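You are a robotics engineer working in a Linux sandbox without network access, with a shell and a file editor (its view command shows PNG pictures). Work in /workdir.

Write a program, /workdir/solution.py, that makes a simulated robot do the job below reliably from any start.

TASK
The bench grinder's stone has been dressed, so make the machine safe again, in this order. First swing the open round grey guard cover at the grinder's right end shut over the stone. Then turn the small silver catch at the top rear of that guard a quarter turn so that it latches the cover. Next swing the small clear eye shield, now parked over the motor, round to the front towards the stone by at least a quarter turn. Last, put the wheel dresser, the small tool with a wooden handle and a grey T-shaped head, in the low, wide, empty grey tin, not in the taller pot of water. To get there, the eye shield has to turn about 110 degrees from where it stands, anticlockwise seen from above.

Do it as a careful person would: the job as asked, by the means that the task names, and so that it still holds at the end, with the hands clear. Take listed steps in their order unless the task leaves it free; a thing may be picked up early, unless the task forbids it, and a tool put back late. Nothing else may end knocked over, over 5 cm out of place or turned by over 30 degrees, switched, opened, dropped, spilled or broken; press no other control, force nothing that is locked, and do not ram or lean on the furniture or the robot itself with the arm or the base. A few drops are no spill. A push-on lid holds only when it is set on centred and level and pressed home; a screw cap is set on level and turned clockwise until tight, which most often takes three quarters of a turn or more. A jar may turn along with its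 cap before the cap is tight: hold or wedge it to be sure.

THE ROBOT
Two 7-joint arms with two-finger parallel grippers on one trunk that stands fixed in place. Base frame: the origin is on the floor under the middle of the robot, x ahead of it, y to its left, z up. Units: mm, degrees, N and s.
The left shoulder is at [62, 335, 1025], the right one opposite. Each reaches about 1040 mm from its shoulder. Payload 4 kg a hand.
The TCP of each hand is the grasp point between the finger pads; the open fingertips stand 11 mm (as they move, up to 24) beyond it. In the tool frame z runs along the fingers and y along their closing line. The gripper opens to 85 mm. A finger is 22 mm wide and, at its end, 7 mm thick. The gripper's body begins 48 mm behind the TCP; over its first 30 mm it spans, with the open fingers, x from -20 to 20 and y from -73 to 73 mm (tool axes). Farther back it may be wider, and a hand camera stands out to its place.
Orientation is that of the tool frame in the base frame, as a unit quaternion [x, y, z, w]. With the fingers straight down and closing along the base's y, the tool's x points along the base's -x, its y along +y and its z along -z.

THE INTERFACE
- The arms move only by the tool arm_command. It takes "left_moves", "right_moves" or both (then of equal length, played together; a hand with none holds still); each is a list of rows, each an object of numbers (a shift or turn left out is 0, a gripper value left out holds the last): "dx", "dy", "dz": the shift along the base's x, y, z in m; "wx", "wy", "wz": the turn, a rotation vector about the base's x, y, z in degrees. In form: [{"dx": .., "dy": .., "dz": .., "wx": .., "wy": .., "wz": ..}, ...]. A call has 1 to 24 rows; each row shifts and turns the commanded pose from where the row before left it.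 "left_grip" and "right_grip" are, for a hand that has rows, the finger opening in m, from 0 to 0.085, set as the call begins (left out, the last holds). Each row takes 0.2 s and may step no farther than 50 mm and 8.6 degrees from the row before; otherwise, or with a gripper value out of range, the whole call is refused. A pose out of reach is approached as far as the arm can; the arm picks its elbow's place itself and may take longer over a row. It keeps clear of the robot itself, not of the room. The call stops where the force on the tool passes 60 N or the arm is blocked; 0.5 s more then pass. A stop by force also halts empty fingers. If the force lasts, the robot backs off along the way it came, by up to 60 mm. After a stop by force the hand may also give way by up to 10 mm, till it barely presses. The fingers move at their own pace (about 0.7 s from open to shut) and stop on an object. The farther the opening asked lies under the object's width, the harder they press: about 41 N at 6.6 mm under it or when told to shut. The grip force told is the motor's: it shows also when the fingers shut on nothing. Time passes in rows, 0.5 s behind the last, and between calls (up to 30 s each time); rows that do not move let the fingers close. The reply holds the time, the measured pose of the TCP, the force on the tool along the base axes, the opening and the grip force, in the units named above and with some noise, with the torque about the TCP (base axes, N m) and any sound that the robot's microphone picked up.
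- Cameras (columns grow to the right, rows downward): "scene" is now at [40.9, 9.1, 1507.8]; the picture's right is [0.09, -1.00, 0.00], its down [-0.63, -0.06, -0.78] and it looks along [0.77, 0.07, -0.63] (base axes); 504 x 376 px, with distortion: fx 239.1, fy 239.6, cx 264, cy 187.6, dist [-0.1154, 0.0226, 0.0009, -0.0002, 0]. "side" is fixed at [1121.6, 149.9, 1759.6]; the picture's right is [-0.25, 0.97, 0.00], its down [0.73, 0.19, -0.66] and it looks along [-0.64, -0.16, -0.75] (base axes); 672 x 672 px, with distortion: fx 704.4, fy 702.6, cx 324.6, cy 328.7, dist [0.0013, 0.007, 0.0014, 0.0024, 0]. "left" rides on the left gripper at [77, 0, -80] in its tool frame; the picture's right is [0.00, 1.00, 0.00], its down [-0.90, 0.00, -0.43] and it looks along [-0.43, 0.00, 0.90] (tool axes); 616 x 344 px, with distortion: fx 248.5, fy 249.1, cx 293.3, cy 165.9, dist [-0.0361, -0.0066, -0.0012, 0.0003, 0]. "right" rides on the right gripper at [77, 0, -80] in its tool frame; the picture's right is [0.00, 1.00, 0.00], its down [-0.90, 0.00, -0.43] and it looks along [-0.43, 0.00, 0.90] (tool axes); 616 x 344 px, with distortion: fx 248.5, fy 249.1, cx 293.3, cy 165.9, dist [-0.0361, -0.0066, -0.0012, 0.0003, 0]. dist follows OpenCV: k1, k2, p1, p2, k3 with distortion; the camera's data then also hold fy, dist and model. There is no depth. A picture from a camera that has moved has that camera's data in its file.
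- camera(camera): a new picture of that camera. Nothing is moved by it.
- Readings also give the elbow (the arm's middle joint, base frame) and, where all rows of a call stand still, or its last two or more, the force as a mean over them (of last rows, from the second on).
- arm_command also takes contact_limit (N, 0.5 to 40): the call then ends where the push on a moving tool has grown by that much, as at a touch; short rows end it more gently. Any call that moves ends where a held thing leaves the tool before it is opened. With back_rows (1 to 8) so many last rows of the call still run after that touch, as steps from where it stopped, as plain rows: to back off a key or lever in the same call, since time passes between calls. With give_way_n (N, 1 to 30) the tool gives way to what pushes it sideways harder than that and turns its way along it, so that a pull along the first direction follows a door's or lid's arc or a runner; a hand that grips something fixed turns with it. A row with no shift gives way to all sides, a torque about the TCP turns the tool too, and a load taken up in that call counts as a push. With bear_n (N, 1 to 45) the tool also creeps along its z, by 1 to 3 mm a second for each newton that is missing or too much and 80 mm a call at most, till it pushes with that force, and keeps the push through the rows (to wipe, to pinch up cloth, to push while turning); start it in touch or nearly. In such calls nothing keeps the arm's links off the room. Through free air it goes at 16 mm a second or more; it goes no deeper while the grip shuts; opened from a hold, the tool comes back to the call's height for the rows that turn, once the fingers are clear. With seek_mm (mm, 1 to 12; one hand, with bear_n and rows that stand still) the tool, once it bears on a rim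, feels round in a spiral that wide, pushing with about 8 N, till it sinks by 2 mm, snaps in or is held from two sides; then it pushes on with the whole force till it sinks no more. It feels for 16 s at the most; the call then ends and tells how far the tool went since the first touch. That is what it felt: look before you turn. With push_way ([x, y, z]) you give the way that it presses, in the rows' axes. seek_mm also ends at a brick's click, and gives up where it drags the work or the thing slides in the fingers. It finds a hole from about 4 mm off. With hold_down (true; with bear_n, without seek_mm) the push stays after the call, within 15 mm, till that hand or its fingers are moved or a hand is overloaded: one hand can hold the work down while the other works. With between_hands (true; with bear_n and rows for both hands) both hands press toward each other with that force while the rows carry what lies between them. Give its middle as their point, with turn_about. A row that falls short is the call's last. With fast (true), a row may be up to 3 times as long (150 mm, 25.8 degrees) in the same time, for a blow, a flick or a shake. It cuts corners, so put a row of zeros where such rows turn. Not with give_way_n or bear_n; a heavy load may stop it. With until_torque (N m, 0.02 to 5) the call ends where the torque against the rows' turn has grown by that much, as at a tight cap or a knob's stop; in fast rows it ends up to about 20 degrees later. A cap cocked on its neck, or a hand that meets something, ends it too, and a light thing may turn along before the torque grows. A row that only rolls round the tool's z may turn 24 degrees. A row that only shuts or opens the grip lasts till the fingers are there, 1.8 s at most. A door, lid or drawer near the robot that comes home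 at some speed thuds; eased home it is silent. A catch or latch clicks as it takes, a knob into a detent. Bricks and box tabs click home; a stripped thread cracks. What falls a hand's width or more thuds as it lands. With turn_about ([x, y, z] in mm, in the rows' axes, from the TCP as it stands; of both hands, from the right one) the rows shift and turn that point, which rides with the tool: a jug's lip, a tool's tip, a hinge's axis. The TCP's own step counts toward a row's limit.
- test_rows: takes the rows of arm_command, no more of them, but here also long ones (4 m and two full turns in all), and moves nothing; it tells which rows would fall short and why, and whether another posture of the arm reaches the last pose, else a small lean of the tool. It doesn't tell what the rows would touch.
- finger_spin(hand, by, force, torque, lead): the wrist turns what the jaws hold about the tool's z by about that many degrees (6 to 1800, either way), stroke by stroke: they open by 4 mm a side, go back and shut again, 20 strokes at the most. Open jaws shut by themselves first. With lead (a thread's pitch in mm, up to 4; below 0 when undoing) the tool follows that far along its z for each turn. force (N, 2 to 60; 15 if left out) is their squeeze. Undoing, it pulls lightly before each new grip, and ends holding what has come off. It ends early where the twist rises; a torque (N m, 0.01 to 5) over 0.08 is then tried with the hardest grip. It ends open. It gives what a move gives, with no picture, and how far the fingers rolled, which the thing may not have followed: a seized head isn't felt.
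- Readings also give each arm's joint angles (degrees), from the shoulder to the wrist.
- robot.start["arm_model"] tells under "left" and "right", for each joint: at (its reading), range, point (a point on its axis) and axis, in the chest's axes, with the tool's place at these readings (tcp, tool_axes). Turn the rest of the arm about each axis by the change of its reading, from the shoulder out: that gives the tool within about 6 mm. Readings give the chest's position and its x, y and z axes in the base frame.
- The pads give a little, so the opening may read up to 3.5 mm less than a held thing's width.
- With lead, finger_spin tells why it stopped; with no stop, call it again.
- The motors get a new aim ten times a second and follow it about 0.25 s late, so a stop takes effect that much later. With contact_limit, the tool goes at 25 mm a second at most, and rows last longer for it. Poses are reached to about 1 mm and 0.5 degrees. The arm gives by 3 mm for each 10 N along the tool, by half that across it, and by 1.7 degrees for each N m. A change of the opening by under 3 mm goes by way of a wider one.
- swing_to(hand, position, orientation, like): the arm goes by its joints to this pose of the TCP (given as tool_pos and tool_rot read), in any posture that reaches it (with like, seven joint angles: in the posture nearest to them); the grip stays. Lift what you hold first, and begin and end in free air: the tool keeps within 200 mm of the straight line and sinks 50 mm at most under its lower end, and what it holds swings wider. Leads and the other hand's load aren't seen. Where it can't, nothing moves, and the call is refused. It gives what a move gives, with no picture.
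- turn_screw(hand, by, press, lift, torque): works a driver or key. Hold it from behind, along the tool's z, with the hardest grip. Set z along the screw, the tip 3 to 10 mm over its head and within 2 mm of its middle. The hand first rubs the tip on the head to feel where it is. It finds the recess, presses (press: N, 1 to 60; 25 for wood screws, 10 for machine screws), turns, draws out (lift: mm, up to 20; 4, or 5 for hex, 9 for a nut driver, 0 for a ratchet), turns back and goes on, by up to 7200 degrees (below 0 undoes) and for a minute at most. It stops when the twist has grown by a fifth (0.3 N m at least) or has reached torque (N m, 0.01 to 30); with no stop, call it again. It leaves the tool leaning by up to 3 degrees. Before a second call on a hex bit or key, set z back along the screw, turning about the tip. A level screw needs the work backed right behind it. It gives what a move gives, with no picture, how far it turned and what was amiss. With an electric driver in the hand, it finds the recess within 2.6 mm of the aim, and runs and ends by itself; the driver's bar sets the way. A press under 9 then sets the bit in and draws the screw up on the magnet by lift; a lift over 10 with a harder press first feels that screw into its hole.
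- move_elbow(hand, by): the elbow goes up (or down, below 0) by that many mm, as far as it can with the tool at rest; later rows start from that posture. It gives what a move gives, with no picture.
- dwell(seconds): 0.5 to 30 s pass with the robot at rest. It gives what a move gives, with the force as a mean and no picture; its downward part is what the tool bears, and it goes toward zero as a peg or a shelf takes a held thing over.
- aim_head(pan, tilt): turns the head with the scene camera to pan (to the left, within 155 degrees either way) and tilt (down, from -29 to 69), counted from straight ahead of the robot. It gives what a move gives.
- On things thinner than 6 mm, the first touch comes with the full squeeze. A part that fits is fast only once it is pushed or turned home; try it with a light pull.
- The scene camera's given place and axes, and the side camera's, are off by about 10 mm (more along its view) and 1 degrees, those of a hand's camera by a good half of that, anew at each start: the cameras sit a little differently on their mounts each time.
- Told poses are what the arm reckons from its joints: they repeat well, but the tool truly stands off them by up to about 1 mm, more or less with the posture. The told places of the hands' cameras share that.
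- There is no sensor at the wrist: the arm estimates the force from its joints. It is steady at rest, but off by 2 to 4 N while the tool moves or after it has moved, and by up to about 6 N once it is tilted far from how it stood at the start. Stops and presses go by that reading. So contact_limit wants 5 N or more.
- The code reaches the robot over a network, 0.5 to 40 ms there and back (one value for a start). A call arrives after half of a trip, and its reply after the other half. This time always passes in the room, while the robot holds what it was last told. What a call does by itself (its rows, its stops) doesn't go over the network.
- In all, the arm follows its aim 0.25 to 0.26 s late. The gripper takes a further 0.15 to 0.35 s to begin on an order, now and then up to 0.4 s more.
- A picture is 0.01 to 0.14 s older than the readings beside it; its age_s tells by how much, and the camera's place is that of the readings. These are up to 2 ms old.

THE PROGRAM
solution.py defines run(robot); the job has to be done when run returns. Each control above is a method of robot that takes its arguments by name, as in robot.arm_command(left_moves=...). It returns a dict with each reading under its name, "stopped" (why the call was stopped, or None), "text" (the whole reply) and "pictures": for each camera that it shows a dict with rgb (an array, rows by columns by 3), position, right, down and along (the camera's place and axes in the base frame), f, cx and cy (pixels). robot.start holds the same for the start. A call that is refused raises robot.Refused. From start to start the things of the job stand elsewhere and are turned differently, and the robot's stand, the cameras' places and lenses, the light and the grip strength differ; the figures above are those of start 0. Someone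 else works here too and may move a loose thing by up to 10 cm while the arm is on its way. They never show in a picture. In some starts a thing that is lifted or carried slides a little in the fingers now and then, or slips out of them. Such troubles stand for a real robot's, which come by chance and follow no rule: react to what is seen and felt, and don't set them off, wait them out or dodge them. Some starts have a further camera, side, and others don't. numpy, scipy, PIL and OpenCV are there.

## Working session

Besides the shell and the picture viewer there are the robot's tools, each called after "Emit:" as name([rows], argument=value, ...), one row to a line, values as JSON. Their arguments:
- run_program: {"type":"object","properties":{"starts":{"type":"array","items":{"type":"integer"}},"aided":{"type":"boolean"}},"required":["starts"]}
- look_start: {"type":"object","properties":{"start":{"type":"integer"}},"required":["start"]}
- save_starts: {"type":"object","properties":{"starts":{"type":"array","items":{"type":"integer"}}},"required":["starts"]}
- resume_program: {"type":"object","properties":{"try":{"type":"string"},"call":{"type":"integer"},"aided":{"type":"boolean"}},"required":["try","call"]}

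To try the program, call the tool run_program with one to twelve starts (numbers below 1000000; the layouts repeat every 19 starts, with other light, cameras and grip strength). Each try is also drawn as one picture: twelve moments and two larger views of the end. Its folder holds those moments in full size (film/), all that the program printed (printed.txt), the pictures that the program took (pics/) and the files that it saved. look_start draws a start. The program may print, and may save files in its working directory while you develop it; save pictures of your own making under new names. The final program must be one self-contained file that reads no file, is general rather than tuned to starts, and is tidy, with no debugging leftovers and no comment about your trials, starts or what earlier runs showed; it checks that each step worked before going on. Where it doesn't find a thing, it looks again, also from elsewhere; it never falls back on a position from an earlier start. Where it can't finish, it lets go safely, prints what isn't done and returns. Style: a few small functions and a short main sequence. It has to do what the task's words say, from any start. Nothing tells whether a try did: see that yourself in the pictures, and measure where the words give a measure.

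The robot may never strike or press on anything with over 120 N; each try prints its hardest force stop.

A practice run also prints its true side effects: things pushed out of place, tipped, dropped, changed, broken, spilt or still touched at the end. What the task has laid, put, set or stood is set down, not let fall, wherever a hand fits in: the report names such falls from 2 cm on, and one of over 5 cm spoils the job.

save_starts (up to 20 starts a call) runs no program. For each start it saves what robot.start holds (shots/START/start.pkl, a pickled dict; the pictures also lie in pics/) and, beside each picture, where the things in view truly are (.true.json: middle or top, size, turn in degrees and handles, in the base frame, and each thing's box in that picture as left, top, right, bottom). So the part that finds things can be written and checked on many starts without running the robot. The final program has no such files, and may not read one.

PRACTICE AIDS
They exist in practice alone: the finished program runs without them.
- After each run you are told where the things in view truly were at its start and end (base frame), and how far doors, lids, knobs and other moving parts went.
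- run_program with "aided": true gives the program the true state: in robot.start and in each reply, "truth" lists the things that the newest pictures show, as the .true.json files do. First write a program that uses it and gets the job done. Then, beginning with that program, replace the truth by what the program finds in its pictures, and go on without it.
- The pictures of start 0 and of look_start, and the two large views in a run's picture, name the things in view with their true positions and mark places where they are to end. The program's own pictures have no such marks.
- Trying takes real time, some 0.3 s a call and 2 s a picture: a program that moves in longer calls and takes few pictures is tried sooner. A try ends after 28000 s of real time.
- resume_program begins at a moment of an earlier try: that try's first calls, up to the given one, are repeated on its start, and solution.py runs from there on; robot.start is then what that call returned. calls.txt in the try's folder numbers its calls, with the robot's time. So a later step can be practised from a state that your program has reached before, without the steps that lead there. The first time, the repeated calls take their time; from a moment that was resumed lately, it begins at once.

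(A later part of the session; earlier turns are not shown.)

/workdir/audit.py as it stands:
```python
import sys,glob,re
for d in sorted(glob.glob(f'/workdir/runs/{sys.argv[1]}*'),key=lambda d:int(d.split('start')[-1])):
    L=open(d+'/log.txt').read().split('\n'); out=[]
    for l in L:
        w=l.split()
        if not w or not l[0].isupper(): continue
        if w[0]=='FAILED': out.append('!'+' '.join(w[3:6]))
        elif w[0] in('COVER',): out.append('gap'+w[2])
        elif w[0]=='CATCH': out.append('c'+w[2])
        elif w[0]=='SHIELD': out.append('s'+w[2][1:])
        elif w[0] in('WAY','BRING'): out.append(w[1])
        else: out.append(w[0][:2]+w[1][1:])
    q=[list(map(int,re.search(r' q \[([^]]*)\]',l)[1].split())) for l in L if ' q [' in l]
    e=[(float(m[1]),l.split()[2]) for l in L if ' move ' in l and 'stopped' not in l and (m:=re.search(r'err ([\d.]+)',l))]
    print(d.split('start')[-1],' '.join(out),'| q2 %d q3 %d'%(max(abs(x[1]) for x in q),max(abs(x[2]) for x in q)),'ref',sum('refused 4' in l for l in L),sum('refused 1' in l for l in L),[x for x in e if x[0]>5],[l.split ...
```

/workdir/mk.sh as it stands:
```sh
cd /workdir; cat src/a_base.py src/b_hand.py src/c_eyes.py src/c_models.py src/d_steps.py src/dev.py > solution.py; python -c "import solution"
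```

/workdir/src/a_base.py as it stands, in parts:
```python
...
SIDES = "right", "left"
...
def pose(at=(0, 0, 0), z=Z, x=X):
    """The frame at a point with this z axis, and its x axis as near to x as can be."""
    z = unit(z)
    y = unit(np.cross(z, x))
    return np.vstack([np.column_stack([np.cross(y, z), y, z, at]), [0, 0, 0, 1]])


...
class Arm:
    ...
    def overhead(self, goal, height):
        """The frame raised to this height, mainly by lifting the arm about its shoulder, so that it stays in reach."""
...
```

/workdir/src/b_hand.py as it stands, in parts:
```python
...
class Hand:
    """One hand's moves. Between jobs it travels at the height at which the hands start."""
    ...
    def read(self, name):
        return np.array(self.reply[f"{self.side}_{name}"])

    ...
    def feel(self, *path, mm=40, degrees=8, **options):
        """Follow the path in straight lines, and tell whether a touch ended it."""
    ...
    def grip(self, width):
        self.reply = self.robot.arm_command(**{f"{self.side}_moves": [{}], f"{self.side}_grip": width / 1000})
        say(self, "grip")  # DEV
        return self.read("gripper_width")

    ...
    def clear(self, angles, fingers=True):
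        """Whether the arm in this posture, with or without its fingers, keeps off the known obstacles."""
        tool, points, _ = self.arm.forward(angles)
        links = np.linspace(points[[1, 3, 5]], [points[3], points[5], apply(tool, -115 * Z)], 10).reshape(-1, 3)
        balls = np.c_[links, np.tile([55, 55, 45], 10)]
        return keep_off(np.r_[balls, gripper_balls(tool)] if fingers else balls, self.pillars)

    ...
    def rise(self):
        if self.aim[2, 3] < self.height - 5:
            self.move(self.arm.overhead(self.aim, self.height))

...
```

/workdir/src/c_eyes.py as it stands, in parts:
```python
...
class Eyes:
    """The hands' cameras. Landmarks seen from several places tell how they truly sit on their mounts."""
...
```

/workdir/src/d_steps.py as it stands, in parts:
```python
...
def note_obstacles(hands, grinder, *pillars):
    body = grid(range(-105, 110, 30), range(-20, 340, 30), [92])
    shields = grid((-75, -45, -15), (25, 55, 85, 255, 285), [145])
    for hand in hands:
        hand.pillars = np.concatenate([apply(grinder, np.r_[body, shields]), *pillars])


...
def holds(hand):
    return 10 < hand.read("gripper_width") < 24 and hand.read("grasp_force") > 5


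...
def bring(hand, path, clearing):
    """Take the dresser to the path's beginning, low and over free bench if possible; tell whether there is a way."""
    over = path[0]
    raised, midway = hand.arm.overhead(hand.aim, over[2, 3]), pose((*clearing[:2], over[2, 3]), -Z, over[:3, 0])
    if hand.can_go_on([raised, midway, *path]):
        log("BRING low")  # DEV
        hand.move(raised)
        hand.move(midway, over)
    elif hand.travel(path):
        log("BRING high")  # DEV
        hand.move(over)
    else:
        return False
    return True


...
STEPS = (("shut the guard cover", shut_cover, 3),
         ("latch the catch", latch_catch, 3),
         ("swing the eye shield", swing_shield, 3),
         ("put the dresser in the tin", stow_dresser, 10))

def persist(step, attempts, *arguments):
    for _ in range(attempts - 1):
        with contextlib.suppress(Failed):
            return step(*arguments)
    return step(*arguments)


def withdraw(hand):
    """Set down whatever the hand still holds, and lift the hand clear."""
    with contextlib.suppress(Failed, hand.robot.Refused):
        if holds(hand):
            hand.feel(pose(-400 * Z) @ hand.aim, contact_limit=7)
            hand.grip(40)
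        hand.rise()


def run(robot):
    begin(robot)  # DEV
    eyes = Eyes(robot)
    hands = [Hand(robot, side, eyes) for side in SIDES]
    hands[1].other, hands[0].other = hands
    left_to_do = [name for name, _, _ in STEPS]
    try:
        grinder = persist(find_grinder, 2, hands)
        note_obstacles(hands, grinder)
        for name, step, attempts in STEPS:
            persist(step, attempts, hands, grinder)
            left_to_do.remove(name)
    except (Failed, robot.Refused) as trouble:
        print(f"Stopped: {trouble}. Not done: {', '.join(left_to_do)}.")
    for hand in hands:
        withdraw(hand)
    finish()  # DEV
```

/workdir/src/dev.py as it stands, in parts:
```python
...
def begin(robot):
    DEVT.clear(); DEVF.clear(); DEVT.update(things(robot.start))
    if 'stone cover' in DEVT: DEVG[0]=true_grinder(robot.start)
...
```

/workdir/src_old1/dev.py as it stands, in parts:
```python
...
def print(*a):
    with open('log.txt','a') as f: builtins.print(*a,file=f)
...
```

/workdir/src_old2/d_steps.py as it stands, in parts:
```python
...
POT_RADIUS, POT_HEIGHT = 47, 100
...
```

Emit:
run_program(starts=[2], aided=true)

```text
start 2: the program ran to its end; ended at 296 s after 178 calls; force stops 0; side effects: none; picture: runs/015_start2/film.png
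truly, at the start (base frame, mm): stone cover middle [711.0, 282.0, 975.0], turned to 85.0 degrees (shut 0.0, open 85.0); stone cover catch middle [683.0, 364.0, 1054.0], turned to 90.0 degrees (shut 0.0, open 90.0); eye shield middle [613.0, 464.0, 1087.0], turned to 0.0 degrees (shut 0.0, open 125.0); wheel dresser middle [615.0, 16.0, 869.0], turned 179.0 degrees; drain tin middle [941.0, 254.0, 891.0], turned 1.0 degrees; tool rest middle [529.0, 411.0, 966.0], slid to 0.0 (shut 0.0, open 16.0); grinding wheel middle [619.0, 397.0, 975.0], turned to 0.0 degrees (shut 0.0, open 360.0)
truly, at the end (base frame, mm): stone cover middle [625.0, 367.0, 975.0], turned to -0.0 degrees (shut 0.0, open 85.0); stone cover catch middle [674.0, 364.0, 1052.0], turned to -0.0 degrees (shut 0.0, open 90.0); eye shield middle [576.0, 428.0, 1087.0], turned to 112.6 degrees (shut 0.0, open 125.0); wheel dresser middle [954.0, 248.0, 907.0], turned 164.0 degrees; drain tin middle [942.0, 254.0, 891.0], turned 1.0 degrees; right bit case catch middle [851.0, 420.0, 983.0], turned to -0.0 degrees (shut 0.0, open 70.0); plaited rope middle [882.0, 384.0, 949.0]; bit case lid middle [881.0, 463.0, 991.0], turned to -0.0 degrees (shut 0.0, open 110.0); pliers handle middle [875.0, 479.0, 1004.0], turned to 0.0 degrees (shut 0.0, open 30.0); plaited rope middle [771.0, 458.0, 971.0]; left bit case catch middle [844.0, 472.0, 983.0], turned to -0.0 degrees (shut 0.0, open 70.0); pair of pliers middle [891.0, 485.0, 1006.0], turned -68.0 degrees; quench pot middle [885.0, 120.0, 910.0], turned -90.0 degrees; plaited rope middle [800.0, 485.0, 986.0]; grinding wheel middle [619.0, 397.0, 975.0], turned to 0.0 degrees (shut 0.0, open 360.0); bit case middle [879.0, 463.0, 973.0], turned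 -82.0 degrees
truly, parts that move: stone cover turns from 0 (shut) to 85 (open) degrees: 85 at the start, -0 to 85 on the way, -0 at the end; stone cover catch turns from 0 (shut) to 90 (open) degrees: 90 at the start, -0 to 90 on the way, -0 at the end; eye shield turns from 0 (shut) to 125 (open) degrees: 0 at the start, 0 to 112.6 on the way, 112.6 at the end; tool rest slides from 0 (shut) to 16 (open) mm: 0 at the start, 0 to 0 on the way, 0 at the end; grinding wheel turns from 0 (shut) to 360 (open) degrees: 0 at the start, 0 to 0 on the way, 0 at the end; wire wheel turns from 0 (shut) to 360 (open) degrees: 0 at the start, 0 to 0 on the way, 0 at the end; wire wheel cover turns from 0 (shut) to 85 (open) degrees: 0 at the start, 0 to 0 on the way, 0 at the end; wire wheel cover catch turns from 0 (shut) to 90 (open) degrees: 0 at the start, 0 to 0 on the way, 0 at the end
retries: ['the dresser has not come up with the fingers', 'the tin is not where it was seen']
```

```bash
cd /workdir && python audit.py 015 | cut -c1-400; sed -n '/^FAILED the tin/,/^down/p' runs/015_start2/log.txt | sed 's/  */ /g; s/ F \[[^]]*\]//' | cut -c1-110; cat > src/x_relay.py <<'E'

_carry=carry; _done=[]
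def carry(hands,dresser,rests,clearing,tin=None):
    if _done: return _carry(hands,dresser,rests,clearing,tin)
    if tin is not None: return False
    ok=_carry(hands[:1],dresser,rests,clearing); _done.append(1); return ok
E
sh mk.sh; cat src/x_relay.py >> solution.py
```

```text
2 GR.86 gap-2.0 c91.1 s.84 TI.86 IN.46 DR.87 right HO.84 LO.89 !has not come TI.86 IN.46 DR.88 left HO.84 LO.83 HE.75 low RI.72 !is not where low TI.87 IN.46 DR.87 left HO.84 LO.83 HE.75 low RI.72 IN.84 | q2 75 q3 14 ref 1 0 [] []
FAILED the tin is not where it was seen
BRING low
 l move 214.1 [ 337.7 -123.3 19.4] err 3.8 0.6 w 17.7 42.5 q [ 0 63 -9 28 -2 46 16] [-0.0, -0.0, 112.6]
 l move 217.0 [ 2.7 -358.2 23.3] err 0.2 0.3 w 17.7 42.8 q [ 32 42 0 53 4 75 -27] [-0.0, -0.0, 112.6]
 l move 218.3 [ 2.4 -358.7 -22. ] err 0.5 0.3 w 17.7 42.7 q [ 32 44 0 59 4 68 -28] [-0.0, -0.0, 112.6]
 l move 222.7 [ 3.3 -358.8 -83.1] err 9.8 0.4 w 17.7 43.0 q [ 32 47 0 65 4 60 -28] stopped in row 19 (left han
 l grip 223.8 [ 2.6 -358.7 -83.5] w 35.6 0.1 q [ 32 47 0 65 4 59 -28] [-0.0, -0.0, 112.6]
 l move 225.7 [ 1.2 -357.8 23.7] err 1.7 0.2 w 35.6 0.1 q [ 32 42 1 54 4 75 -27] [-0.0, -0.0, 112.6]
 l move 227.4 [ -21.8 -345.5 233.4] err 1.9 0.3 w 35.6 0.0 q [ 33 23 1 54 6 75 -28] [-0.0, -0.0, 112.6]
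 l swing [ 2 49 0 11 -10 83 3] 230.0 [ 215.3 -116.1 234.8] err 0.5 0.1 w 35.6 0.1 q [ 1 50 -3 10 -7 84 3] [-0.
down left 60 0
```

Emit:
run_program(starts=[21], aided=true)

```text
start 21: the program ran to its end; ended at 216 s after 131 calls; force stops 0; side effects: none; picture: runs/016_start21/film.png
truly, at the start (base frame, mm): stone cover middle [711.0, 282.0, 975.0], turned to 85.0 degrees (shut 0.0, open 85.0); stone cover catch middle [683.0, 364.0, 1054.0], turned to 90.0 degrees (shut 0.0, open 90.0); eye shield middle [613.0, 464.0, 1087.0], turned to 0.0 degrees (shut 0.0, open 125.0); wheel dresser middle [615.0, 16.0, 869.0], turned 179.0 degrees; drain tin middle [941.0, 254.0, 891.0], turned 1.0 degrees; tool rest middle [529.0, 411.0, 966.0], slid to 0.0 (shut 0.0, open 16.0); grinding wheel middle [619.0, 397.0, 975.0], turned to 0.0 degrees (shut 0.0, open 360.0); grinder switch middle [556.0, 522.0, 897.0], turned to -13.0 degrees (shut -13.0, open 13.0)
truly, at the end (base frame, mm): stone cover middle [625.0, 367.0, 975.0], turned to -0.0 degrees (shut 0.0, open 85.0); stone cover catch middle [674.0, 364.0, 1052.0], turned to -0.0 degrees (shut 0.0, open 90.0); eye shield middle [576.0, 429.0, 1087.0], turned to 111.5 degrees (shut 0.0, open 125.0); wheel dresser middle [958.0, 250.0, 908.0], turned 164.0 degrees; drain tin middle [942.0, 254.0, 891.0], turned 1.0 degrees; right bit case catch middle [851.0, 420.0, 983.0], turned to -0.0 degrees (shut 0.0, open 70.0); plaited rope middle [882.0, 384.0, 949.0]; bit case lid middle [881.0, 463.0, 991.0], turned to -0.0 degrees (shut 0.0, open 110.0); pliers handle middle [875.0, 479.0, 1004.0], turned to 0.0 degrees (shut 0.0, open 30.0); plaited rope middle [771.0, 458.0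, 971.0]; left bit case catch middle [844.0, 472.0, 983.0], turned to -0.0 degrees (shut 0.0, open 70.0); pair of pliers middle [891.0, 485.0, 1006.0], turned -68.0 degrees; quench pot middle [885.0, 120.0, 910.0], turned -90.0 degrees; plaited rope middle [800.0, 485.0, 986.0]; grinding wheel middle [619.0, 397.0, 975.0], turned to 0.0 degrees (shut 0.0, open 360.0); bit case middle [879.0, 463.0, 973.0], turned -82.0 degrees
truly, parts that move: stone cover turns from 0 (shut) to 85 (open) degrees: 85 at the start, -0 to 85 on the way, -0 at the end; stone cover catch turns from 0 (shut) to 90 (open) degrees: 90 at the start, -0 to 90 on the way, -0 at the end; eye shield turns from 0 (shut) to 125 (open) degrees: 0 at the start, 0 to 111.5 on the way, 111.5 at the end; tool rest slides from 0 (shut) to 16 (open) mm: 0 at the start, 0 to 0 on the way, 0 at the end; grinding wheel turns from 0 (shut) to 360 (open) degrees: 0 at the start, 0 to 0 on the way, 0 at the end; grinder switch turns from -13 (shut) to 13 (open) degrees: -13 at the start, -13 to -13 on the way, -13 at the end; wire wheel turns from 0 (shut) to 360 (open) degrees: 0 at the start, 0 to 0 on the way, 0 at the end; wire wheel cover turns from 0 (shut) to 85 (open) degrees: 0 at the start, 0 to 0 on the way, 0 at the end
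retries: []
```

```bash
cd /workdir && python - <<'E'
p='/workdir/src/d_steps.py'; s=open(p).read()
s=s.replace('''    over = path[0]
    raised, midway = hand.arm.overhead(hand.aim, over[2, 3]), pose((*clearing[:2], over[2, 3]), -Z, over[:3, 0])
''','''    over = path[0]
    midway = pose(clearing + (POT_HEIGHT + 75) * Z, -Z, over[:3, 0])
    raised = hand.arm.overhead(hand.aim, midway[2, 3])
''')
a=s.index("def persist(")
s=s[:a]+'''def withdraw(hand):
    """Set down whatever the hand still holds, and lift the hand clear."""
    with contextlib.suppress(Failed, hand.robot.Refused):
        if holds(hand):
            hand.feel(pose(-400 * Z) @ hand.aim, contact_limit=7)
            hand.grip(40)
        hand.rise()


def persist(step, attempts, hands, *arguments):
    """Try a step till it works or the attempts are used up. Each attempt ends with the hands empty and clear."""
    for attempts_left in reversed(range(attempts)):
        try:
            return step(hands, *arguments)
        except Failed as trouble:
            if not attempts_left:
                raise
            print(f"Trying again: {trouble}.")
        finally:
            for hand in hands:
                withdraw(hand)


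def run(robot):
    begin(robot)  # DEV
    eyes = Eyes(robot)
    hands = [Hand(robot, side, eyes) for side in SIDES]
    hands[1].other, hands[0].other = hands
    left_to_do = [name for name, _, _ in STEPS]
    try:
        grinder = persist(find_grinder, 2, hands)
        note_obstacles(hands, grinder)
        for name, step, attempts in STEPS:
            persist(step, attempts, hands, grinder)
            left_to_do.remove(name)
    except (Failed, robot.Refused) as trouble:
        print(f"Stopped: {trouble}. Not done: {', '.join(left_to_do)}.")
'''
open(p,'w').write(s)
E
sh mk.sh
```

```text
(no output)
```

Emit:
run_program(starts=[110,111,112,113,114,115,116,117,118])

```text
start 110: the program ran to its end; ended at 200 s after 132 calls; force stops 0; side effects: none; picture: runs/017_start110/film.png
truly, at the start (base frame, mm): stone cover middle [560.0, -18.0, 975.0], turned to 85.0 degrees (shut 0.0, open 85.0); stone cover catch middle [533.0, 64.0, 1054.0], turned to 90.0 degrees (shut 0.0, open 90.0); eye shield middle [463.0, 164.0, 1087.0], turned to 0.0 degrees (shut 0.0, open 125.0); wheel dresser middle [559.0, -356.0, 869.0], turned -173.0 degrees; drain tin middle [788.0, -40.0, 891.0], turned 104.0 degrees; tool rest middle [379.0, 111.0, 966.0], slid to 0.0 (shut 0.0, open 16.0); grinding wheel middle [469.0, 97.0, 975.0], turned to 0.0 degrees (shut 0.0, open 360.0); wire wheel middle [469.0, 344.0, 975.0], turned to 0.0 degrees (shut 0.0, open 360.0); wire wheel cover catch middle [524.0, 383.0, 1052.0], turned to 0.0 degrees (shut 0.0, open 90.0); grinder switch middle [406.0, 222.0, 897.0], turned to -13.0 degrees (shut -13.0, open 13.0); wire wheel cover middle [478.0, 380.0, 978.0], turned to 0.0 degrees (shut 0.0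, open 85.0); plaited rope middle [626.0, 204.0, 982.0]; plaited rope middle [621.0, 158.0, 971.0]; plaited rope middle [650.0, 185.0, 986.0]; left bit case catch middle [694.0, 172.0, 983.0], turned to -0.0 degrees (shut 0.0, open 70.0); upturned wooden box middle [659.0, 179.0, 910.0], turned -90.0 degrees
truly, at the end (base frame, mm): stone cover middle [475.0, 67.0, 975.0], turned to -0.0 degrees (shut 0.0, open 85.0); stone cover catch middle [524.0, 64.0, 1052.0], turned to -0.0 degrees (shut 0.0, open 90.0); eye shield middle [425.0, 130.0, 1087.0], turned to 110.4 degrees (shut 0.0, open 125.0); wheel dresser middle [804.0, -31.0, 908.0], turned -150.0 degrees; drain tin middle [788.0, -40.0, 891.0], turned 104.0 degrees; quench pot middle [735.0, -180.0, 910.0], turned -90.0 degrees; right bit case catch middle [701.0, 120.0, 983.0], turned to -0.0 degrees (shut 0.0, open 70.0); plaited rope middle [732.0, 84.0, 949.0]; bit case lid middle [731.0, 163.0, 991.0], turned to -0.0 degrees (shut 0.0, open 110.0); wire wheel cover catch middle [524.0, 383.0, 1052.0], turned to 0.0 degrees (shut 0.0, open 90.0); pliers handle middle [725.0, 179.0, 1004.0], turned to 0.0 degrees (shut 0.0, open 30.0); pair of pliers middle [741.0, 185.0, 1006.0], turned -68.0 degrees; sanding sleeve middle [863.0, 114.0, 971.0], turned -70.0 degrees; jack pump lever middle [928.0, -141.0, 919.0], turned to -0.0 degrees (shut -8.0, open 40.0); left bit case catch middle [694.0, 172.0, 983.0], turned to -0.0 degrees (shut 0.0, open 70.0); jack ram middle [966.0, -160.0, 951.0], slid to -0.0 (shut 0.0, open 70.0)
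truly, parts that move: stone cover turns from 0 (shut) to 85 (open) degrees: 85 at the start, -0 to 85 on the way, -0 at the end; stone cover catch turns from 0 (shut) to 90 (open) degrees: 90 at the start, -0 to 90 on the way, -0 at the end; eye shield turns from 0 (shut) to 125 (open) degrees: 0 at the start, 0 to 110.4 on the way, 110.4 at the end; tool rest slides from 0 (shut) to 16 (open) mm: 0 at the start, 0 to 0 on the way, 0 at the end; grinding wheel turns from 0 (shut) to 360 (open) degrees: 0 at the start, 0 to 0 on the way, 0 at the end; wire wheel turns from 0 (shut) to 360 (open) degrees: 0 at the start, 0 to 0 on the way, 0 at the end; wire wheel cover catch turns from 0 (shut) to 90 (open) degrees: 0 at the start, 0 to 0 on the way, 0 at the end; grinder switch turns from -13 (shut) to 13 (open) degrees: -13 at the start, -13 to -13 on the way, -13 at the end
Trying again: the dresser has slipped out of the fingers.

start 111: the program ran to its end; ended at 170 s after 100 calls; force stops 0; side effects: none; picture: runs/017_start111/film.png
truly, at the start (base frame, mm): stone cover middle [561.0, -302.0, 975.0], turned to 85.0 degrees (shut 0.0, open 85.0); stone cover catch middle [599.0, -225.0, 1054.0], turned to 90.0 degrees (shut 0.0, open 90.0); eye shield middle [620.0, -105.0, 1087.0], turned to 0.0 degrees (shut 0.0, open 125.0); wheel dresser middle [405.0, -367.0, 869.0], turned -32.0 degrees; drain tin middle [726.0, -508.0, 891.0], turned -135.0 degrees; tool rest middle [523.0, -84.0, 966.0], slid to 0.0 (shut 0.0, open 16.0); tool rest wing nut middle [549.0, -76.0, 942.0], turned to 0.0 degrees (shut 0.0, open 180.0); grinding wheel middle [577.0, -157.0, 975.0], turned to 0.0 degrees (shut 0.0, open 360.0); grinder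 switch middle [621.0, -23.0, 897.0], turned to -13.0 degrees (shut -13.0, open 13.0); wire wheel middle [752.0, 18.0, 975.0], turned to 0.0 degrees (shut 0.0, open 360.0); wire wheel cover catch middle [818.0, 7.0, 1052.0], turned to 0.0 degrees (shut 0.0, open 90.0); wire wheel cover middle [783.0, 37.0, 978.0], turned to 0.0 degrees (shut 0.0, open 85.0); plaited rope middle [728.0, -221.0, 971.0]; plaited rope middle [764.0, -192.0, 982.0]
truly, at the end (base frame, mm): stone cover middle [560.0, -182.0, 975.0], turned to -0.0 degrees (shut 0.0, open 85.0); stone cover catch middle [593.0, -218.0, 1052.0], turned to -0.0 degrees (shut 0.0, open 90.0); eye shield middle [569.0, -103.0, 1087.0], turned to 110.9 degrees (shut 0.0, open 125.0); wheel dresser middle [742.0, -512.0, 908.0], turned 165.0 degrees; drain tin middle [728.0, -508.0, 891.0], turned -135.0 degrees; quench pot middle [569.0, -541.0, 910.0], turned -135.0 degrees; jack ram middle [747.0, -690.0, 951.0], slid to -0.0 (shut 0.0, open 70.0); plaited rope middle [754.0, -352.0, 949.0]; jack pump lever middle [733.0, -650.0, 919.0], turned to -0.0 degrees (shut -8.0, open 40.0); right bit case catch middle [757.0, -304.0, 983.0], turned to -0.0 degrees (shut 0.0, open 70.0); lawn feed carton middle [880.0, -588.0, 982.0], turned -147.0 degrees; sanding sleeve middle [868.0, -423.0, 971.0], turned -115.0 degrees; bit case lid middle [809.0, -295.0, 991.0], turned to -0.0 degrees (shut 0.0, open 110.0); pair of pliers middle [832.0, -287.0, 1006.0], turned -113.0 degrees; pliers handle middle [816.0, -280.0, 1004.0], turned to 0.0 degrees (shut 0.0, open 30.0); jack release valve middle [704.0, -641.0, 869.0], turned to 0.0 degrees (shut 0.0, open 180.0)
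truly, parts that move: stone cover turns from 0 (shut) to 85 (open) degrees: 85 at the start, -0 to 85 on the way, -0 at the end; stone cover catch turns from 0 (shut) to 90 (open) degrees: 90 at the start, -0 to 90 on the way, -0 at the end; eye shield turns from 0 (shut) to 125 (open) degrees: 0 at the start, 0 to 110.9 on the way, 110.9 at the end; tool rest slides from 0 (shut) to 16 (open) mm: 0 at the start, 0 to 0 on the way, 0 at the end; tool rest wing nut turns from 0 (shut) to 180 (open) degrees: 0 at the start, 0 to 0 on the way, 0 at the end; grinding wheel turns from 0 (shut) to 360 (open) degrees: 0 at the start, 0 to 0 on the way, 0 at the end; grinder switch turns from -13 (shut) to 13 (open) degrees: -13 at the start, -13 to -13 on the way, -13 at the end; wire wheel turns from 0 (shut) to 360 (open) degrees: 0 at the start, 0 to 0 on the way, 0 at the end

start 112: the program ran to its end; ended at 177 s after 101 calls; force stops 0; side effects: none; picture: runs/017_start112/film.png
truly, at the start (base frame, mm): stone cover middle [610.0, 82.0, 975.0], turned to 85.0 degrees (shut 0.0, open 85.0); stone cover catch middle [583.0, 164.0, 1054.0], turned to 90.0 degrees (shut 0.0, open 90.0); eye shield middle [513.0, 264.0, 1087.0], turned to 0.0 degrees (shut 0.0, open 125.0); wheel dresser middle [567.0, -398.0, 869.0], turned 136.0 degrees; drain tin middle [844.0, 65.0, 891.0], turned -20.0 degrees; tool rest middle [429.0, 211.0, 966.0], slid to 0.0 (shut 0.0, open 16.0); grinding wheel middle [519.0, 197.0, 975.0], turned to 0.0 degrees (shut 0.0, open 360.0); grinder switch middle [456.0, 322.0, 897.0], turned to -13.0 degrees (shut -13.0, open 13.0); wire wheel middle [519.0, 444.0, 975.0], turned to 0.0 degrees (shut 0.0,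 open 360.0); wire wheel cover catch middle [574.0, 483.0, 1052.0], turned to 0.0 degrees (shut 0.0, open 90.0); plaited rope middle [671.0, 258.0, 971.0]; wire wheel cover middle [528.0, 480.0, 978.0], turned to 0.0 degrees (shut 0.0, open 85.0); plaited rope middle [676.0, 304.0, 982.0]; plaited rope middle [700.0, 285.0, 986.0]
truly, at the end (base frame, mm): stone cover middle [525.0, 167.0, 975.0], turned to -0.0 degrees (shut 0.0, open 85.0); stone cover catch middle [574.0, 164.0, 1052.0], turned to -0.0 degrees (shut 0.0, open 90.0); eye shield middle [475.0, 230.0, 1087.0], turned to 110.4 degrees (shut 0.0, open 125.0); wheel dresser middle [858.0, 74.0, 908.0], turned -150.0 degrees; drain tin middle [844.0, 65.0, 891.0], turned -20.0 degrees; quench pot middle [785.0, -80.0, 910.0], turned -90.0 degrees; wire wheel cover catch middle [574.0, 483.0, 1052.0], turned to 0.0 degrees (shut 0.0, open 90.0); right bit case catch middle [751.0, 220.0, 983.0], turned to -0.0 degrees (shut 0.0, open 70.0); plaited rope middle [782.0, 184.0, 949.0]; wire wheel cover middle [528.0, 480.0, 978.0], turned to 0.0 degrees (shut 0.0, open 85.0); wire wheel middle [519.0, 444.0, 975.0], turned to 0.0 degrees (shut 0.0, open 360.0); bit case lid middle [781.0, 263.0, 991.0], turned to -0.0 degrees (shut 0.0, open 110.0); pliers handle middle [775.0, 279.0, 1004.0], turned to 0.0 degrees (shut 0.0, open 30.0); pair of pliers middle [791.0, 285.0, 1006.0], turned -68.0 degrees; jack pump lever middle [978.0, -41.0, 919.0], turned to -0.0 degrees (shut -8.0, open 40.0); left bit case catch middle [744.0, 272.0, 983.0], turned to -0.0 degrees (shut 0.0, open 70.0)
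truly, parts that move: stone cover turns from 0 (shut) to 85 (open) degrees: 85 at the start, -0 to 85 on the way, -0 at the end; stone cover catch turns from 0 (shut) to 90 (open) degrees: 90 at the start, -0 to 90 on the way, -0 at the end; eye shield turns from 0 (shut) to 125 (open) degrees: 0 at the start, 0 to 110.4 on the way, 110.4 at the end; tool rest slides from 0 (shut) to 16 (open) mm: 0 at the start, 0 to 0 on the way, 0 at the end; grinding wheel turns from 0 (shut) to 360 (open) degrees: 0 at the start, 0 to 0 on the way, 0 at the end; grinder switch turns from -13 (shut) to 13 (open) degrees: -13 at the start, -13 to -13 on the way, -13 at the end; wire wheel turns from 0 (shut) to 360 (open) degrees: 0 at the start, 0 to 0 on the way, 0 at the end; wire wheel cover catch turns from 0 (shut) to 90 (open) degrees: 0 at the start, 0 to 0 on the way, 0 at the end

start 113: the program ran to its end; ended at 168 s after 101 calls; force stops 0; side effects: none; picture: runs/017_start113/film.png
truly, at the start (base frame, mm): stone cover middle [660.0, 32.0, 975.0], turned to 85.0 degrees (shut 0.0, open 85.0); stone cover catch middle [633.0, 114.0, 1054.0], turned to 90.0 degrees (shut 0.0, open 90.0); eye shield middle [563.0, 214.0, 1087.0], turned to 0.0 degrees (shut 0.0, open 125.0); wheel dresser middle [631.0, -453.0, 869.0], turned -126.0 degrees; drain tin middle [923.0, 4.0, 891.0], turned -90.0 degrees; tool rest middle [479.0, 161.0, 966.0], slid to 0.0 (shut 0.0, open 16.0); tool rest wing nut middle [492.0, 184.0, 942.0], turned to 0.0 degrees (shut 0.0, open 180.0); grinding wheel middle [569.0, 147.0, 975.0], turned to 0.0 degrees (shut 0.0, open 360.0); grinder switch middle [506.0, 272.0, 897.0], turned to -13.0 degrees (shut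 -13.0, open 13.0); wire wheel middle [569.0, 394.0, 975.0], turned to 0.0 degrees (shut 0.0, open 360.0); wire wheel cover catch middle [624.0, 433.0, 1052.0], turned to 0.0 degrees (shut 0.0, open 90.0); wire wheel cover middle [578.0, 430.0, 978.0], turned to 0.0 degrees (shut 0.0, open 85.0)
truly, at the end (base frame, mm): stone cover middle [575.0, 117.0, 975.0], turned to -0.0 degrees (shut 0.0, open 85.0); stone cover catch middle [624.0, 114.0, 1052.0], turned to -0.0 degrees (shut 0.0, open 90.0); eye shield middle [525.0, 179.0, 1087.0], turned to 110.5 degrees (shut 0.0, open 125.0); wheel dresser middle [940.0, 13.0, 909.0], turned -151.0 degrees; drain tin middle [923.0, 5.0, 891.0], turned -90.0 degrees; quench pot middle [835.0, -130.0, 910.0], turned -90.0 degrees; plaited rope middle [832.0, 134.0, 949.0]; right bit case catch middle [801.0, 170.0, 983.0], turned to -0.0 degrees (shut 0.0, open 70.0); jack pump lever middle [1028.0, -91.0, 919.0], turned to -0.0 degrees (shut -8.0, open 40.0); jack ram middle [1066.0, -110.0, 951.0], slid to -0.0 (shut 0.0, open 70.0); bit case lid middle [831.0, 213.0, 991.0], turned to -0.0 degrees (shut 0.0, open 110.0); pliers handle middle [825.0, 229.0, 1004.0], turned to 0.0 degrees (shut 0.0, open 30.0); pair of pliers middle [841.0, 235.0, 1006.0], turned -68.0 degrees; sanding sleeve middle [963.0, 164.0, 971.0], turned -70.0 degrees; left bit case catch middle [794.0, 222.0, 983.0], turned to -0.0 degrees (shut 0.0, open 70.0); bit case middle [829.0, 213.0, 973.0], turned -82.0 degrees
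truly, parts that move: stone cover turns from 0 (shut) to 85 (open) degrees: 85 at the start, -0 to 85 on the way, -0 at the end; stone cover catch turns from 0 (shut) to 90 (open) degrees: 90 at the start, -0 to 90 on the way, -0 at the end; eye shield turns from 0 (shut) to 125 (open) degrees: 0 at the start, 0 to 110.5 on the way, 110.5 at the end; tool rest slides from 0 (shut) to 16 (open) mm: 0 at the start, 0 to 0 on the way, 0 at the end; tool rest wing nut turns from 0 (shut) to 180 (open) degrees: 0 at the start, 0 to 0 on the way, 0 at the end; grinding wheel turns from 0 (shut) to 360 (open) degrees: 0 at the start, 0 to 0 on the way, 0 at the end; grinder switch turns from -13 (shut) to 13 (open) degrees: -13 at the start, -13 to -13 on the way, -13 at the end; wire wheel turns from 0 (shut) to 360 (open) degrees: 0 at the start, 0 to 0 on the way, 0 at the end

start 114: the program ran to its end; ended at 163 s after 100 calls; force stops 0; side effects: none; picture: runs/017_start114/film.png
truly, at the start (base frame, mm): stone cover middle [560.0, -68.0, 975.0], turned to 85.0 degrees (shut 0.0, open 85.0); stone cover catch middle [533.0, 14.0, 1054.0], turned to 90.0 degrees (shut 0.0, open 90.0); eye shield middle [463.0, 114.0, 1087.0], turned to 0.0 degrees (shut 0.0, open 125.0); wheel dresser middle [486.0, -275.0, 869.0], turned 60.0 degrees; drain tin middle [823.0, -96.0, 891.0], turned -90.0 degrees; tool rest middle [379.0, 61.0, 966.0], slid to 0.0 (shut 0.0, open 16.0); tool rest wing nut middle [392.0, 84.0, 942.0], turned to 0.0 degrees (shut 0.0, open 180.0); grinding wheel middle [469.0, 47.0, 975.0], turned to 0.0 degrees (shut 0.0, open 360.0); wire wheel cover catch middle [524.0, 333.0, 1052.0], turned to 0.0 degrees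 (shut 0.0, open 90.0); wire wheel middle [469.0, 294.0, 975.0], turned to 0.0 degrees (shut 0.0, open 360.0); wire wheel cover middle [478.0, 330.0, 978.0], turned to 0.0 degrees (shut 0.0, open 85.0); grinder switch middle [406.0, 172.0, 897.0], turned to -13.0 degrees (shut -13.0, open 13.0); plaited rope middle [626.0, 154.0, 982.0]; plaited rope middle [621.0, 108.0, 971.0]; plaited rope middle [650.0, 135.0, 986.0]; plaited rope middle [560.0, 303.0, 883.0]
truly, at the end (base frame, mm): stone cover middle [475.0, 17.0, 975.0], turned to -0.0 degrees (shut 0.0, open 85.0); stone cover catch middle [524.0, 14.0, 1052.0], turned to -0.0 degrees (shut 0.0, open 90.0); eye shield middle [425.0, 79.0, 1087.0], turned to 110.6 degrees (shut 0.0, open 125.0); wheel dresser middle [838.0, -86.0, 908.0], turned -150.0 degrees; drain tin middle [823.0, -95.0, 891.0], turned -90.0 degrees; quench pot middle [735.0, -230.0, 910.0], turned -90.0 degrees; plaited rope middle [732.0, 34.0, 949.0]; right bit case catch middle [701.0, 70.0, 983.0], turned to -0.0 degrees (shut 0.0, open 70.0); jack ram middle [966.0, -210.0, 951.0], slid to -0.0 (shut 0.0, open 70.0); jack pump lever middle [928.0, -191.0, 919.0], turned to -0.0 degrees (shut -8.0, open 40.0); sanding sleeve middle [863.0, 64.0, 971.0], turned -70.0 degrees; bit case lid middle [731.0, 113.0, 991.0], turned to -0.0 degrees (shut 0.0, open 110.0); lawn feed carton middle [988.0, -43.0, 982.0], turned -102.0 degrees; pair of pliers middle [741.0, 135.0, 1006.0], turned -68.0 degrees; pliers handle middle [725.0, 129.0, 1004.0], turned to 0.0 degrees (shut 0.0, open 30.0); bit case middle [729.0, 113.0, 973.0], turned -82.0 degrees
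truly, parts that move: stone cover turns from 0 (shut) to 85 (open) degrees: 85 at the start, -0 to 85 on the way, -0 at the end; stone cover catch turns from 0 (shut) to 90 (open) degrees: 90 at the start, -0 to 90 on the way, -0 at the end; eye shield turns from 0 (shut) to 125 (open) degrees: 0 at the start, 0 to 110.6 on the way, 110.6 at the end; tool rest slides from 0 (shut) to 16 (open) mm: 0 at the start, 0 to 0 on the way, 0 at the end; tool rest wing nut turns from 0 (shut) to 180 (open) degrees: 0 at the start, 0 to 0 on the way, 0 at the end; grinding wheel turns from 0 (shut) to 360 (open) degrees: 0 at the start, 0 to 0 on the way, 0 at the end; wire wheel cover catch turns from 0 (shut) to 90 (open) degrees: 0 at the start, 0 to 0 on the way, 0 at the end; wire wheel turns from 0 (shut) to 360 (open) degrees: 0 at the start, 0 to 0 on the way, 0 at the end

start 115: the program ran to its end; ended at 212 s after 126 calls; force stops 0; side effects: none; picture: runs/017_start115/film.png
truly, at the start (base frame, mm): stone cover middle [660.0, 32.0, 975.0], turned to 85.0 degrees (shut 0.0, open 85.0); stone cover catch middle [633.0, 114.0, 1054.0], turned to 90.0 degrees (shut 0.0, open 90.0); eye shield middle [563.0, 214.0, 1087.0], turned to 0.0 degrees (shut 0.0, open 125.0); wheel dresser middle [630.0, -329.0, 869.0], turned 124.0 degrees; drain tin middle [923.0, 4.0, 891.0], turned -90.0 degrees; tool rest middle [479.0, 161.0, 966.0], slid to 0.0 (shut 0.0, open 16.0); tool rest wing nut middle [492.0, 184.0, 942.0], turned to 0.0 degrees (shut 0.0, open 180.0); grinding wheel middle [569.0, 147.0, 975.0], turned to 0.0 degrees (shut 0.0, open 360.0); grinder switch middle [506.0, 272.0, 897.0], turned to -13.0 degrees (shut -13.0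, open 13.0); wire wheel middle [569.0, 394.0, 975.0], turned to 0.0 degrees (shut 0.0, open 360.0); wire wheel cover catch middle [624.0, 433.0, 1052.0], turned to 0.0 degrees (shut 0.0, open 90.0); wire wheel cover middle [578.0, 430.0, 978.0], turned to 0.0 degrees (shut 0.0, open 85.0)
truly, at the end (base frame, mm): stone cover middle [575.0, 117.0, 975.0], turned to -0.0 degrees (shut 0.0, open 85.0); stone cover catch middle [624.0, 114.0, 1052.0], turned to -0.0 degrees (shut 0.0, open 90.0); eye shield middle [526.0, 178.0, 1087.0], turned to 112.8 degrees (shut 0.0, open 125.0); wheel dresser middle [937.0, 12.0, 908.0], turned -151.0 degrees; drain tin middle [923.0, 5.0, 891.0], turned -90.0 degrees; quench pot middle [835.0, -130.0, 910.0], turned -90.0 degrees; right bit case catch middle [801.0, 170.0, 983.0], turned to -0.0 degrees (shut 0.0, open 70.0); plaited rope middle [832.0, 134.0, 949.0]; jack pump lever middle [1028.0, -91.0, 919.0], turned to -0.0 degrees (shut -8.0, open 40.0); jack ram middle [1066.0, -110.0, 951.0], slid to -0.0 (shut 0.0, open 70.0); bit case lid middle [831.0, 213.0, 991.0], turned to -0.0 degrees (shut 0.0, open 110.0); pliers handle middle [825.0, 229.0, 1004.0], turned to 0.0 degrees (shut 0.0, open 30.0); pair of pliers middle [841.0, 235.0, 1006.0], turned -68.0 degrees; sanding sleeve middle [963.0, 164.0, 971.0], turned -70.0 degrees; left bit case catch middle [794.0, 222.0, 983.0], turned to -0.0 degrees (shut 0.0, open 70.0); bit case middle [829.0, 213.0, 973.0], turned -82.0 degrees
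truly, parts that move: stone cover turns from 0 (shut) to 85 (open) degrees: 85 at the start, -0 to 85 on the way, -0 at the end; stone cover catch turns from 0 (shut) to 90 (open) degrees: 90 at the start, -0 to 90 on the way, -0 at the end; eye shield turns from 0 (shut) to 125 (open) degrees: 0 at the start, 0 to 112.8 on the way, 112.8 at the end; tool rest slides from 0 (shut) to 16 (open) mm: 0 at the start, 0 to 0 on the way, 0 at the end; tool rest wing nut turns from 0 (shut) to 180 (open) degrees: 0 at the start, 0 to 0 on the way, 0 at the end; grinding wheel turns from 0 (shut) to 360 (open) degrees: 0 at the start, 0 to 0 on the way, 0 at the end; grinder switch turns from -13 (shut) to 13 (open) degrees: -13 at the start, -13 to -13 on the way, -13 at the end; wire wheel turns from 0 (shut) to 360 (open) degrees: 0 at the start, 0 to 0 on the way, 0 at the end
Trying again: the dresser is not where it was seen.

start 116: the program ran to its end; ended at 181 s after 102 calls; force stops 0; side effects: none; picture: runs/017_start116/film.png
truly, at the start (base frame, mm): stone cover middle [711.0, 282.0, 975.0], turned to 85.0 degrees (shut 0.0, open 85.0); stone cover catch middle [683.0, 364.0, 1054.0], turned to 90.0 degrees (shut 0.0, open 90.0); eye shield middle [613.0, 464.0, 1087.0], turned to 0.0 degrees (shut 0.0, open 125.0); wheel dresser middle [615.0, 16.0, 869.0], turned 179.0 degrees; drain tin middle [941.0, 254.0, 891.0], turned 1.0 degrees; tool rest middle [529.0, 411.0, 966.0], slid to 0.0 (shut 0.0, open 16.0); tool rest wing nut middle [542.0, 434.0, 942.0], turned to 0.0 degrees (shut 0.0, open 180.0); grinding wheel middle [619.0, 397.0, 975.0], turned to 0.0 degrees (shut 0.0, open 360.0)
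truly, at the end (base frame, mm): stone cover middle [625.0, 367.0, 975.0], turned to -0.0 degrees (shut 0.0, open 85.0); stone cover catch middle [674.0, 364.0, 1052.0], turned to -0.0 degrees (shut 0.0, open 90.0); eye shield middle [575.0, 429.0, 1087.0], turned to 110.8 degrees (shut 0.0, open 125.0); wheel dresser middle [957.0, 249.0, 908.0], turned 165.0 degrees; drain tin middle [941.0, 254.0, 891.0], turned 1.0 degrees; right bit case catch middle [851.0, 420.0, 983.0], turned to -0.0 degrees (shut 0.0, open 70.0); plaited rope middle [882.0, 384.0, 949.0]; bit case lid middle [881.0, 463.0, 991.0], turned to -0.0 degrees (shut 0.0, open 110.0); pliers handle middle [875.0, 479.0, 1004.0], turned to 0.0 degrees (shut 0.0, open 30.0); plaited rope middle [771.0, 458.0, 971.0]; left bit case catch middle [844.0, 472.0, 983.0], turned to -0.0 degrees (shut 0.0, open 70.0); pair of pliers middle [891.0, 485.0, 1006.0], turned -68.0 degrees; quench pot middle [885.0, 120.0, 910.0], turned -90.0 degrees; plaited rope middle [800.0, 485.0, 986.0]; grinding wheel middle [619.0, 397.0, 975.0], turned to 0.0 degrees (shut 0.0, open 360.0); bit case middle [879.0, 463.0, 973.0], turned -82.0 degrees
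truly, parts that move: stone cover turns from 0 (shut) to 85 (open) degrees: 85 at the start, -0 to 85 on the way, -0 at the end; stone cover catch turns from 0 (shut) to 90 (open) degrees: 90 at the start, -0 to 90 on the way, -0 at the end; eye shield turns from 0 (shut) to 125 (open) degrees: 0 at the start, 0 to 110.8 on the way, 110.8 at the end; tool rest slides from 0 (shut) to 16 (open) mm: 0 at the start, 0 to 0 on the way, 0 at the end; tool rest wing nut turns from 0 (shut) to 180 (open) degrees: 0 at the start, 0 to 0 on the way, 0 at the end; grinding wheel turns from 0 (shut) to 360 (open) degrees: 0 at the start, 0 to 0 on the way, 0 at the end; wire wheel turns from 0 (shut) to 360 (open) degrees: 0 at the start, 0 to 0 on the way, 0 at the end; wire wheel cover turns from 0 (shut) to 85 (open) degrees: 0 at the start, 0 to 0 on the way, 0 at the end

start 117: the program ran to its end; ended at 186 s after 107 calls; force stops 0; side effects: none; picture: runs/017_start117/film.png
truly, at the start (base frame, mm): stone cover middle [660.0, 32.0, 975.0], turned to 85.0 degrees (shut 0.0, open 85.0); stone cover catch middle [633.0, 114.0, 1054.0], turned to 90.0 degrees (shut 0.0, open 90.0); eye shield middle [563.0, 214.0, 1087.0], turned to 0.0 degrees (shut 0.0, open 125.0); wheel dresser middle [585.0, -330.0, 869.0], turned 11.0 degrees; drain tin middle [923.0, 4.0, 891.0], turned -90.0 degrees; tool rest middle [479.0, 161.0, 966.0], slid to 0.0 (shut 0.0, open 16.0); tool rest wing nut middle [492.0, 184.0, 942.0], turned to 0.0 degrees (shut 0.0, open 180.0); grinding wheel middle [569.0, 147.0, 975.0], turned to 0.0 degrees (shut 0.0, open 360.0); grinder switch middle [506.0, 272.0, 897.0], turned to -13.0 degrees (shut -13.0, open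 13.0); wire wheel middle [569.0, 394.0, 975.0], turned to 0.0 degrees (shut 0.0, open 360.0); wire wheel cover catch middle [624.0, 433.0, 1052.0], turned to 0.0 degrees (shut 0.0, open 90.0); wire wheel cover middle [578.0, 430.0, 978.0], turned to 0.0 degrees (shut 0.0, open 85.0)
truly, at the end (base frame, mm): stone cover middle [575.0, 117.0, 975.0], turned to -0.0 degrees (shut 0.0, open 85.0); stone cover catch middle [624.0, 114.0, 1052.0], turned to -0.0 degrees (shut 0.0, open 90.0); eye shield middle [526.0, 179.0, 1087.0], turned to 112.0 degrees (shut 0.0, open 125.0); wheel dresser middle [939.0, 13.0, 908.0], turned -151.0 degrees; drain tin middle [924.0, 5.0, 891.0], turned -90.0 degrees; quench pot middle [835.0, -130.0, 910.0], turned -90.0 degrees; right bit case catch middle [801.0, 170.0, 983.0], turned to -0.0 degrees (shut 0.0, open 70.0); plaited rope middle [832.0, 134.0, 949.0]; jack pump lever middle [1028.0, -91.0, 919.0], turned to -0.0 degrees (shut -8.0, open 40.0); jack ram middle [1066.0, -110.0, 951.0], slid to -0.0 (shut 0.0, open 70.0); bit case lid middle [831.0, 213.0, 991.0], turned to -0.0 degrees (shut 0.0, open 110.0); pliers handle middle [825.0, 229.0, 1004.0], turned to 0.0 degrees (shut 0.0, open 30.0); pair of pliers middle [841.0, 235.0, 1006.0], turned -68.0 degrees; sanding sleeve middle [963.0, 164.0, 971.0], turned -70.0 degrees; left bit case catch middle [794.0, 222.0, 983.0], turned to -0.0 degrees (shut 0.0, open 70.0); bit case middle [829.0, 213.0, 973.0], turned -82.0 degrees
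truly, parts that move: stone cover turns from 0 (shut) to 85 (open) degrees: 85 at the start, -0 to 85 on the way, -0 at the end; stone cover catch turns from 0 (shut) to 90 (open) degrees: 90 at the start, -0 to 90 on the way, -0 at the end; eye shield turns from 0 (shut) to 125 (open) degrees: 0 at the start, 0 to 112 on the way, 112 at the end; tool rest slides from 0 (shut) to 16 (open) mm: 0 at the start, 0 to 0 on the way, 0 at the end; tool rest wing nut turns from 0 (shut) to 180 (open) degrees: 0 at the start, 0 to 0 on the way, 0 at the end; grinding wheel turns from 0 (shut) to 360 (open) degrees: 0 at the start, 0 to 0 on the way, 0 at the end; grinder switch turns from -13 (shut) to 13 (open) degrees: -13 at the start, -13 to -13 on the way, -13 at the end; wire wheel turns from 0 (shut) to 360 (open) degrees: 0 at the start, 0 to 0 on the way, 0 at the end

start 118: the program ran to its end; ended at 180 s after 102 calls; force stops 0; side effects: none; picture: runs/017_start118/film.png
truly, at the start (base frame, mm): stone cover middle [660.0, 132.0, 975.0], turned to 85.0 degrees (shut 0.0, open 85.0); stone cover catch middle [633.0, 214.0, 1054.0], turned to 90.0 degrees (shut 0.0, open 90.0); eye shield middle [563.0, 314.0, 1087.0], turned to 0.0 degrees (shut 0.0, open 125.0); wheel dresser middle [621.0, -215.0, 869.0], turned 63.0 degrees; drain tin middle [881.0, 116.0, 891.0], turned -97.0 degrees; tool rest middle [479.0, 261.0, 966.0], slid to 0.0 (shut 0.0, open 16.0); grinding wheel middle [569.0, 247.0, 975.0], turned to 0.0 degrees (shut 0.0, open 360.0); grinder switch middle [506.0, 372.0, 897.0], turned to -13.0 degrees (shut -13.0, open 13.0); wire wheel middle [570.0, 494.0, 975.0], turned to 0.0 degrees (shut 0.0, open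 360.0); wire wheel cover catch middle [624.0, 533.0, 1052.0], turned to 0.0 degrees (shut 0.0, open 90.0); wire wheel cover middle [578.0, 530.0, 978.0], turned to 0.0 degrees (shut 0.0, open 85.0)
truly, at the end (base frame, mm): stone cover middle [575.0, 217.0, 975.0], turned to -0.0 degrees (shut 0.0, open 85.0); stone cover catch middle [624.0, 214.0, 1052.0], turned to -0.0 degrees (shut 0.0, open 90.0); eye shield middle [525.0, 279.0, 1087.0], turned to 111.3 degrees (shut 0.0, open 125.0); wheel dresser middle [897.0, 125.0, 908.0], turned -150.0 degrees; drain tin middle [882.0, 116.0, 891.0], turned -97.0 degrees; quench pot middle [835.0, -30.0, 910.0], turned -90.0 degrees; right bit case catch middle [801.0, 270.0, 983.0], turned to -0.0 degrees (shut 0.0, open 70.0); plaited rope middle [832.0, 234.0, 949.0]; wire wheel cover catch middle [624.0, 533.0, 1052.0], turned to 0.0 degrees (shut 0.0, open 90.0); wire wheel cover middle [578.0, 530.0, 978.0], turned to 0.0 degrees (shut 0.0, open 85.0); bit case lid middle [831.0, 313.0, 991.0], turned to -0.0 degrees (shut 0.0, open 110.0); wire wheel middle [570.0, 494.0, 975.0], turned to 0.0 degrees (shut 0.0, open 360.0); pliers handle middle [825.0, 329.0, 1004.0], turned to 0.0 degrees (shut 0.0, open 30.0); pair of pliers middle [841.0, 335.0, 1006.0], turned -68.0 degrees; left bit case catch middle [794.0, 322.0, 983.0], turned to -0.0 degrees (shut 0.0, open 70.0); plaited rope middle [721.0, 308.0, 971.0]
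truly, parts that move: stone cover turns from 0 (shut) to 85 (open) degrees: 85 at the start, -0 to 85 on the way, -0 at the end; stone cover catch turns from 0 (shut) to 90 (open) degrees: 90 at the start, -0 to 90 on the way, -0 at the end; eye shield turns from 0 (shut) to 125 (open) degrees: 0 at the start, 0 to 111.3 on the way, 111.3 at the end; tool rest slides from 0 (shut) to 16 (open) mm: 0 at the start, 0 to 0 on the way, 0 at the end; grinding wheel turns from 0 (shut) to 360 (open) degrees: 0 at the start, 0 to 0 on the way, 0 at the end; grinder switch turns from -13 (shut) to 13 (open) degrees: -13 at the start, -13 to -13 on the way, -13 at the end; wire wheel turns from 0 (shut) to 360 (open) degrees: 0 at the start, 0 to 0 on the way, 0 at the end; wire wheel cover catch turns from 0 (shut) to 90 (open) degrees: 0 at the start, 0 to 0 on the way, 0 at the end
```

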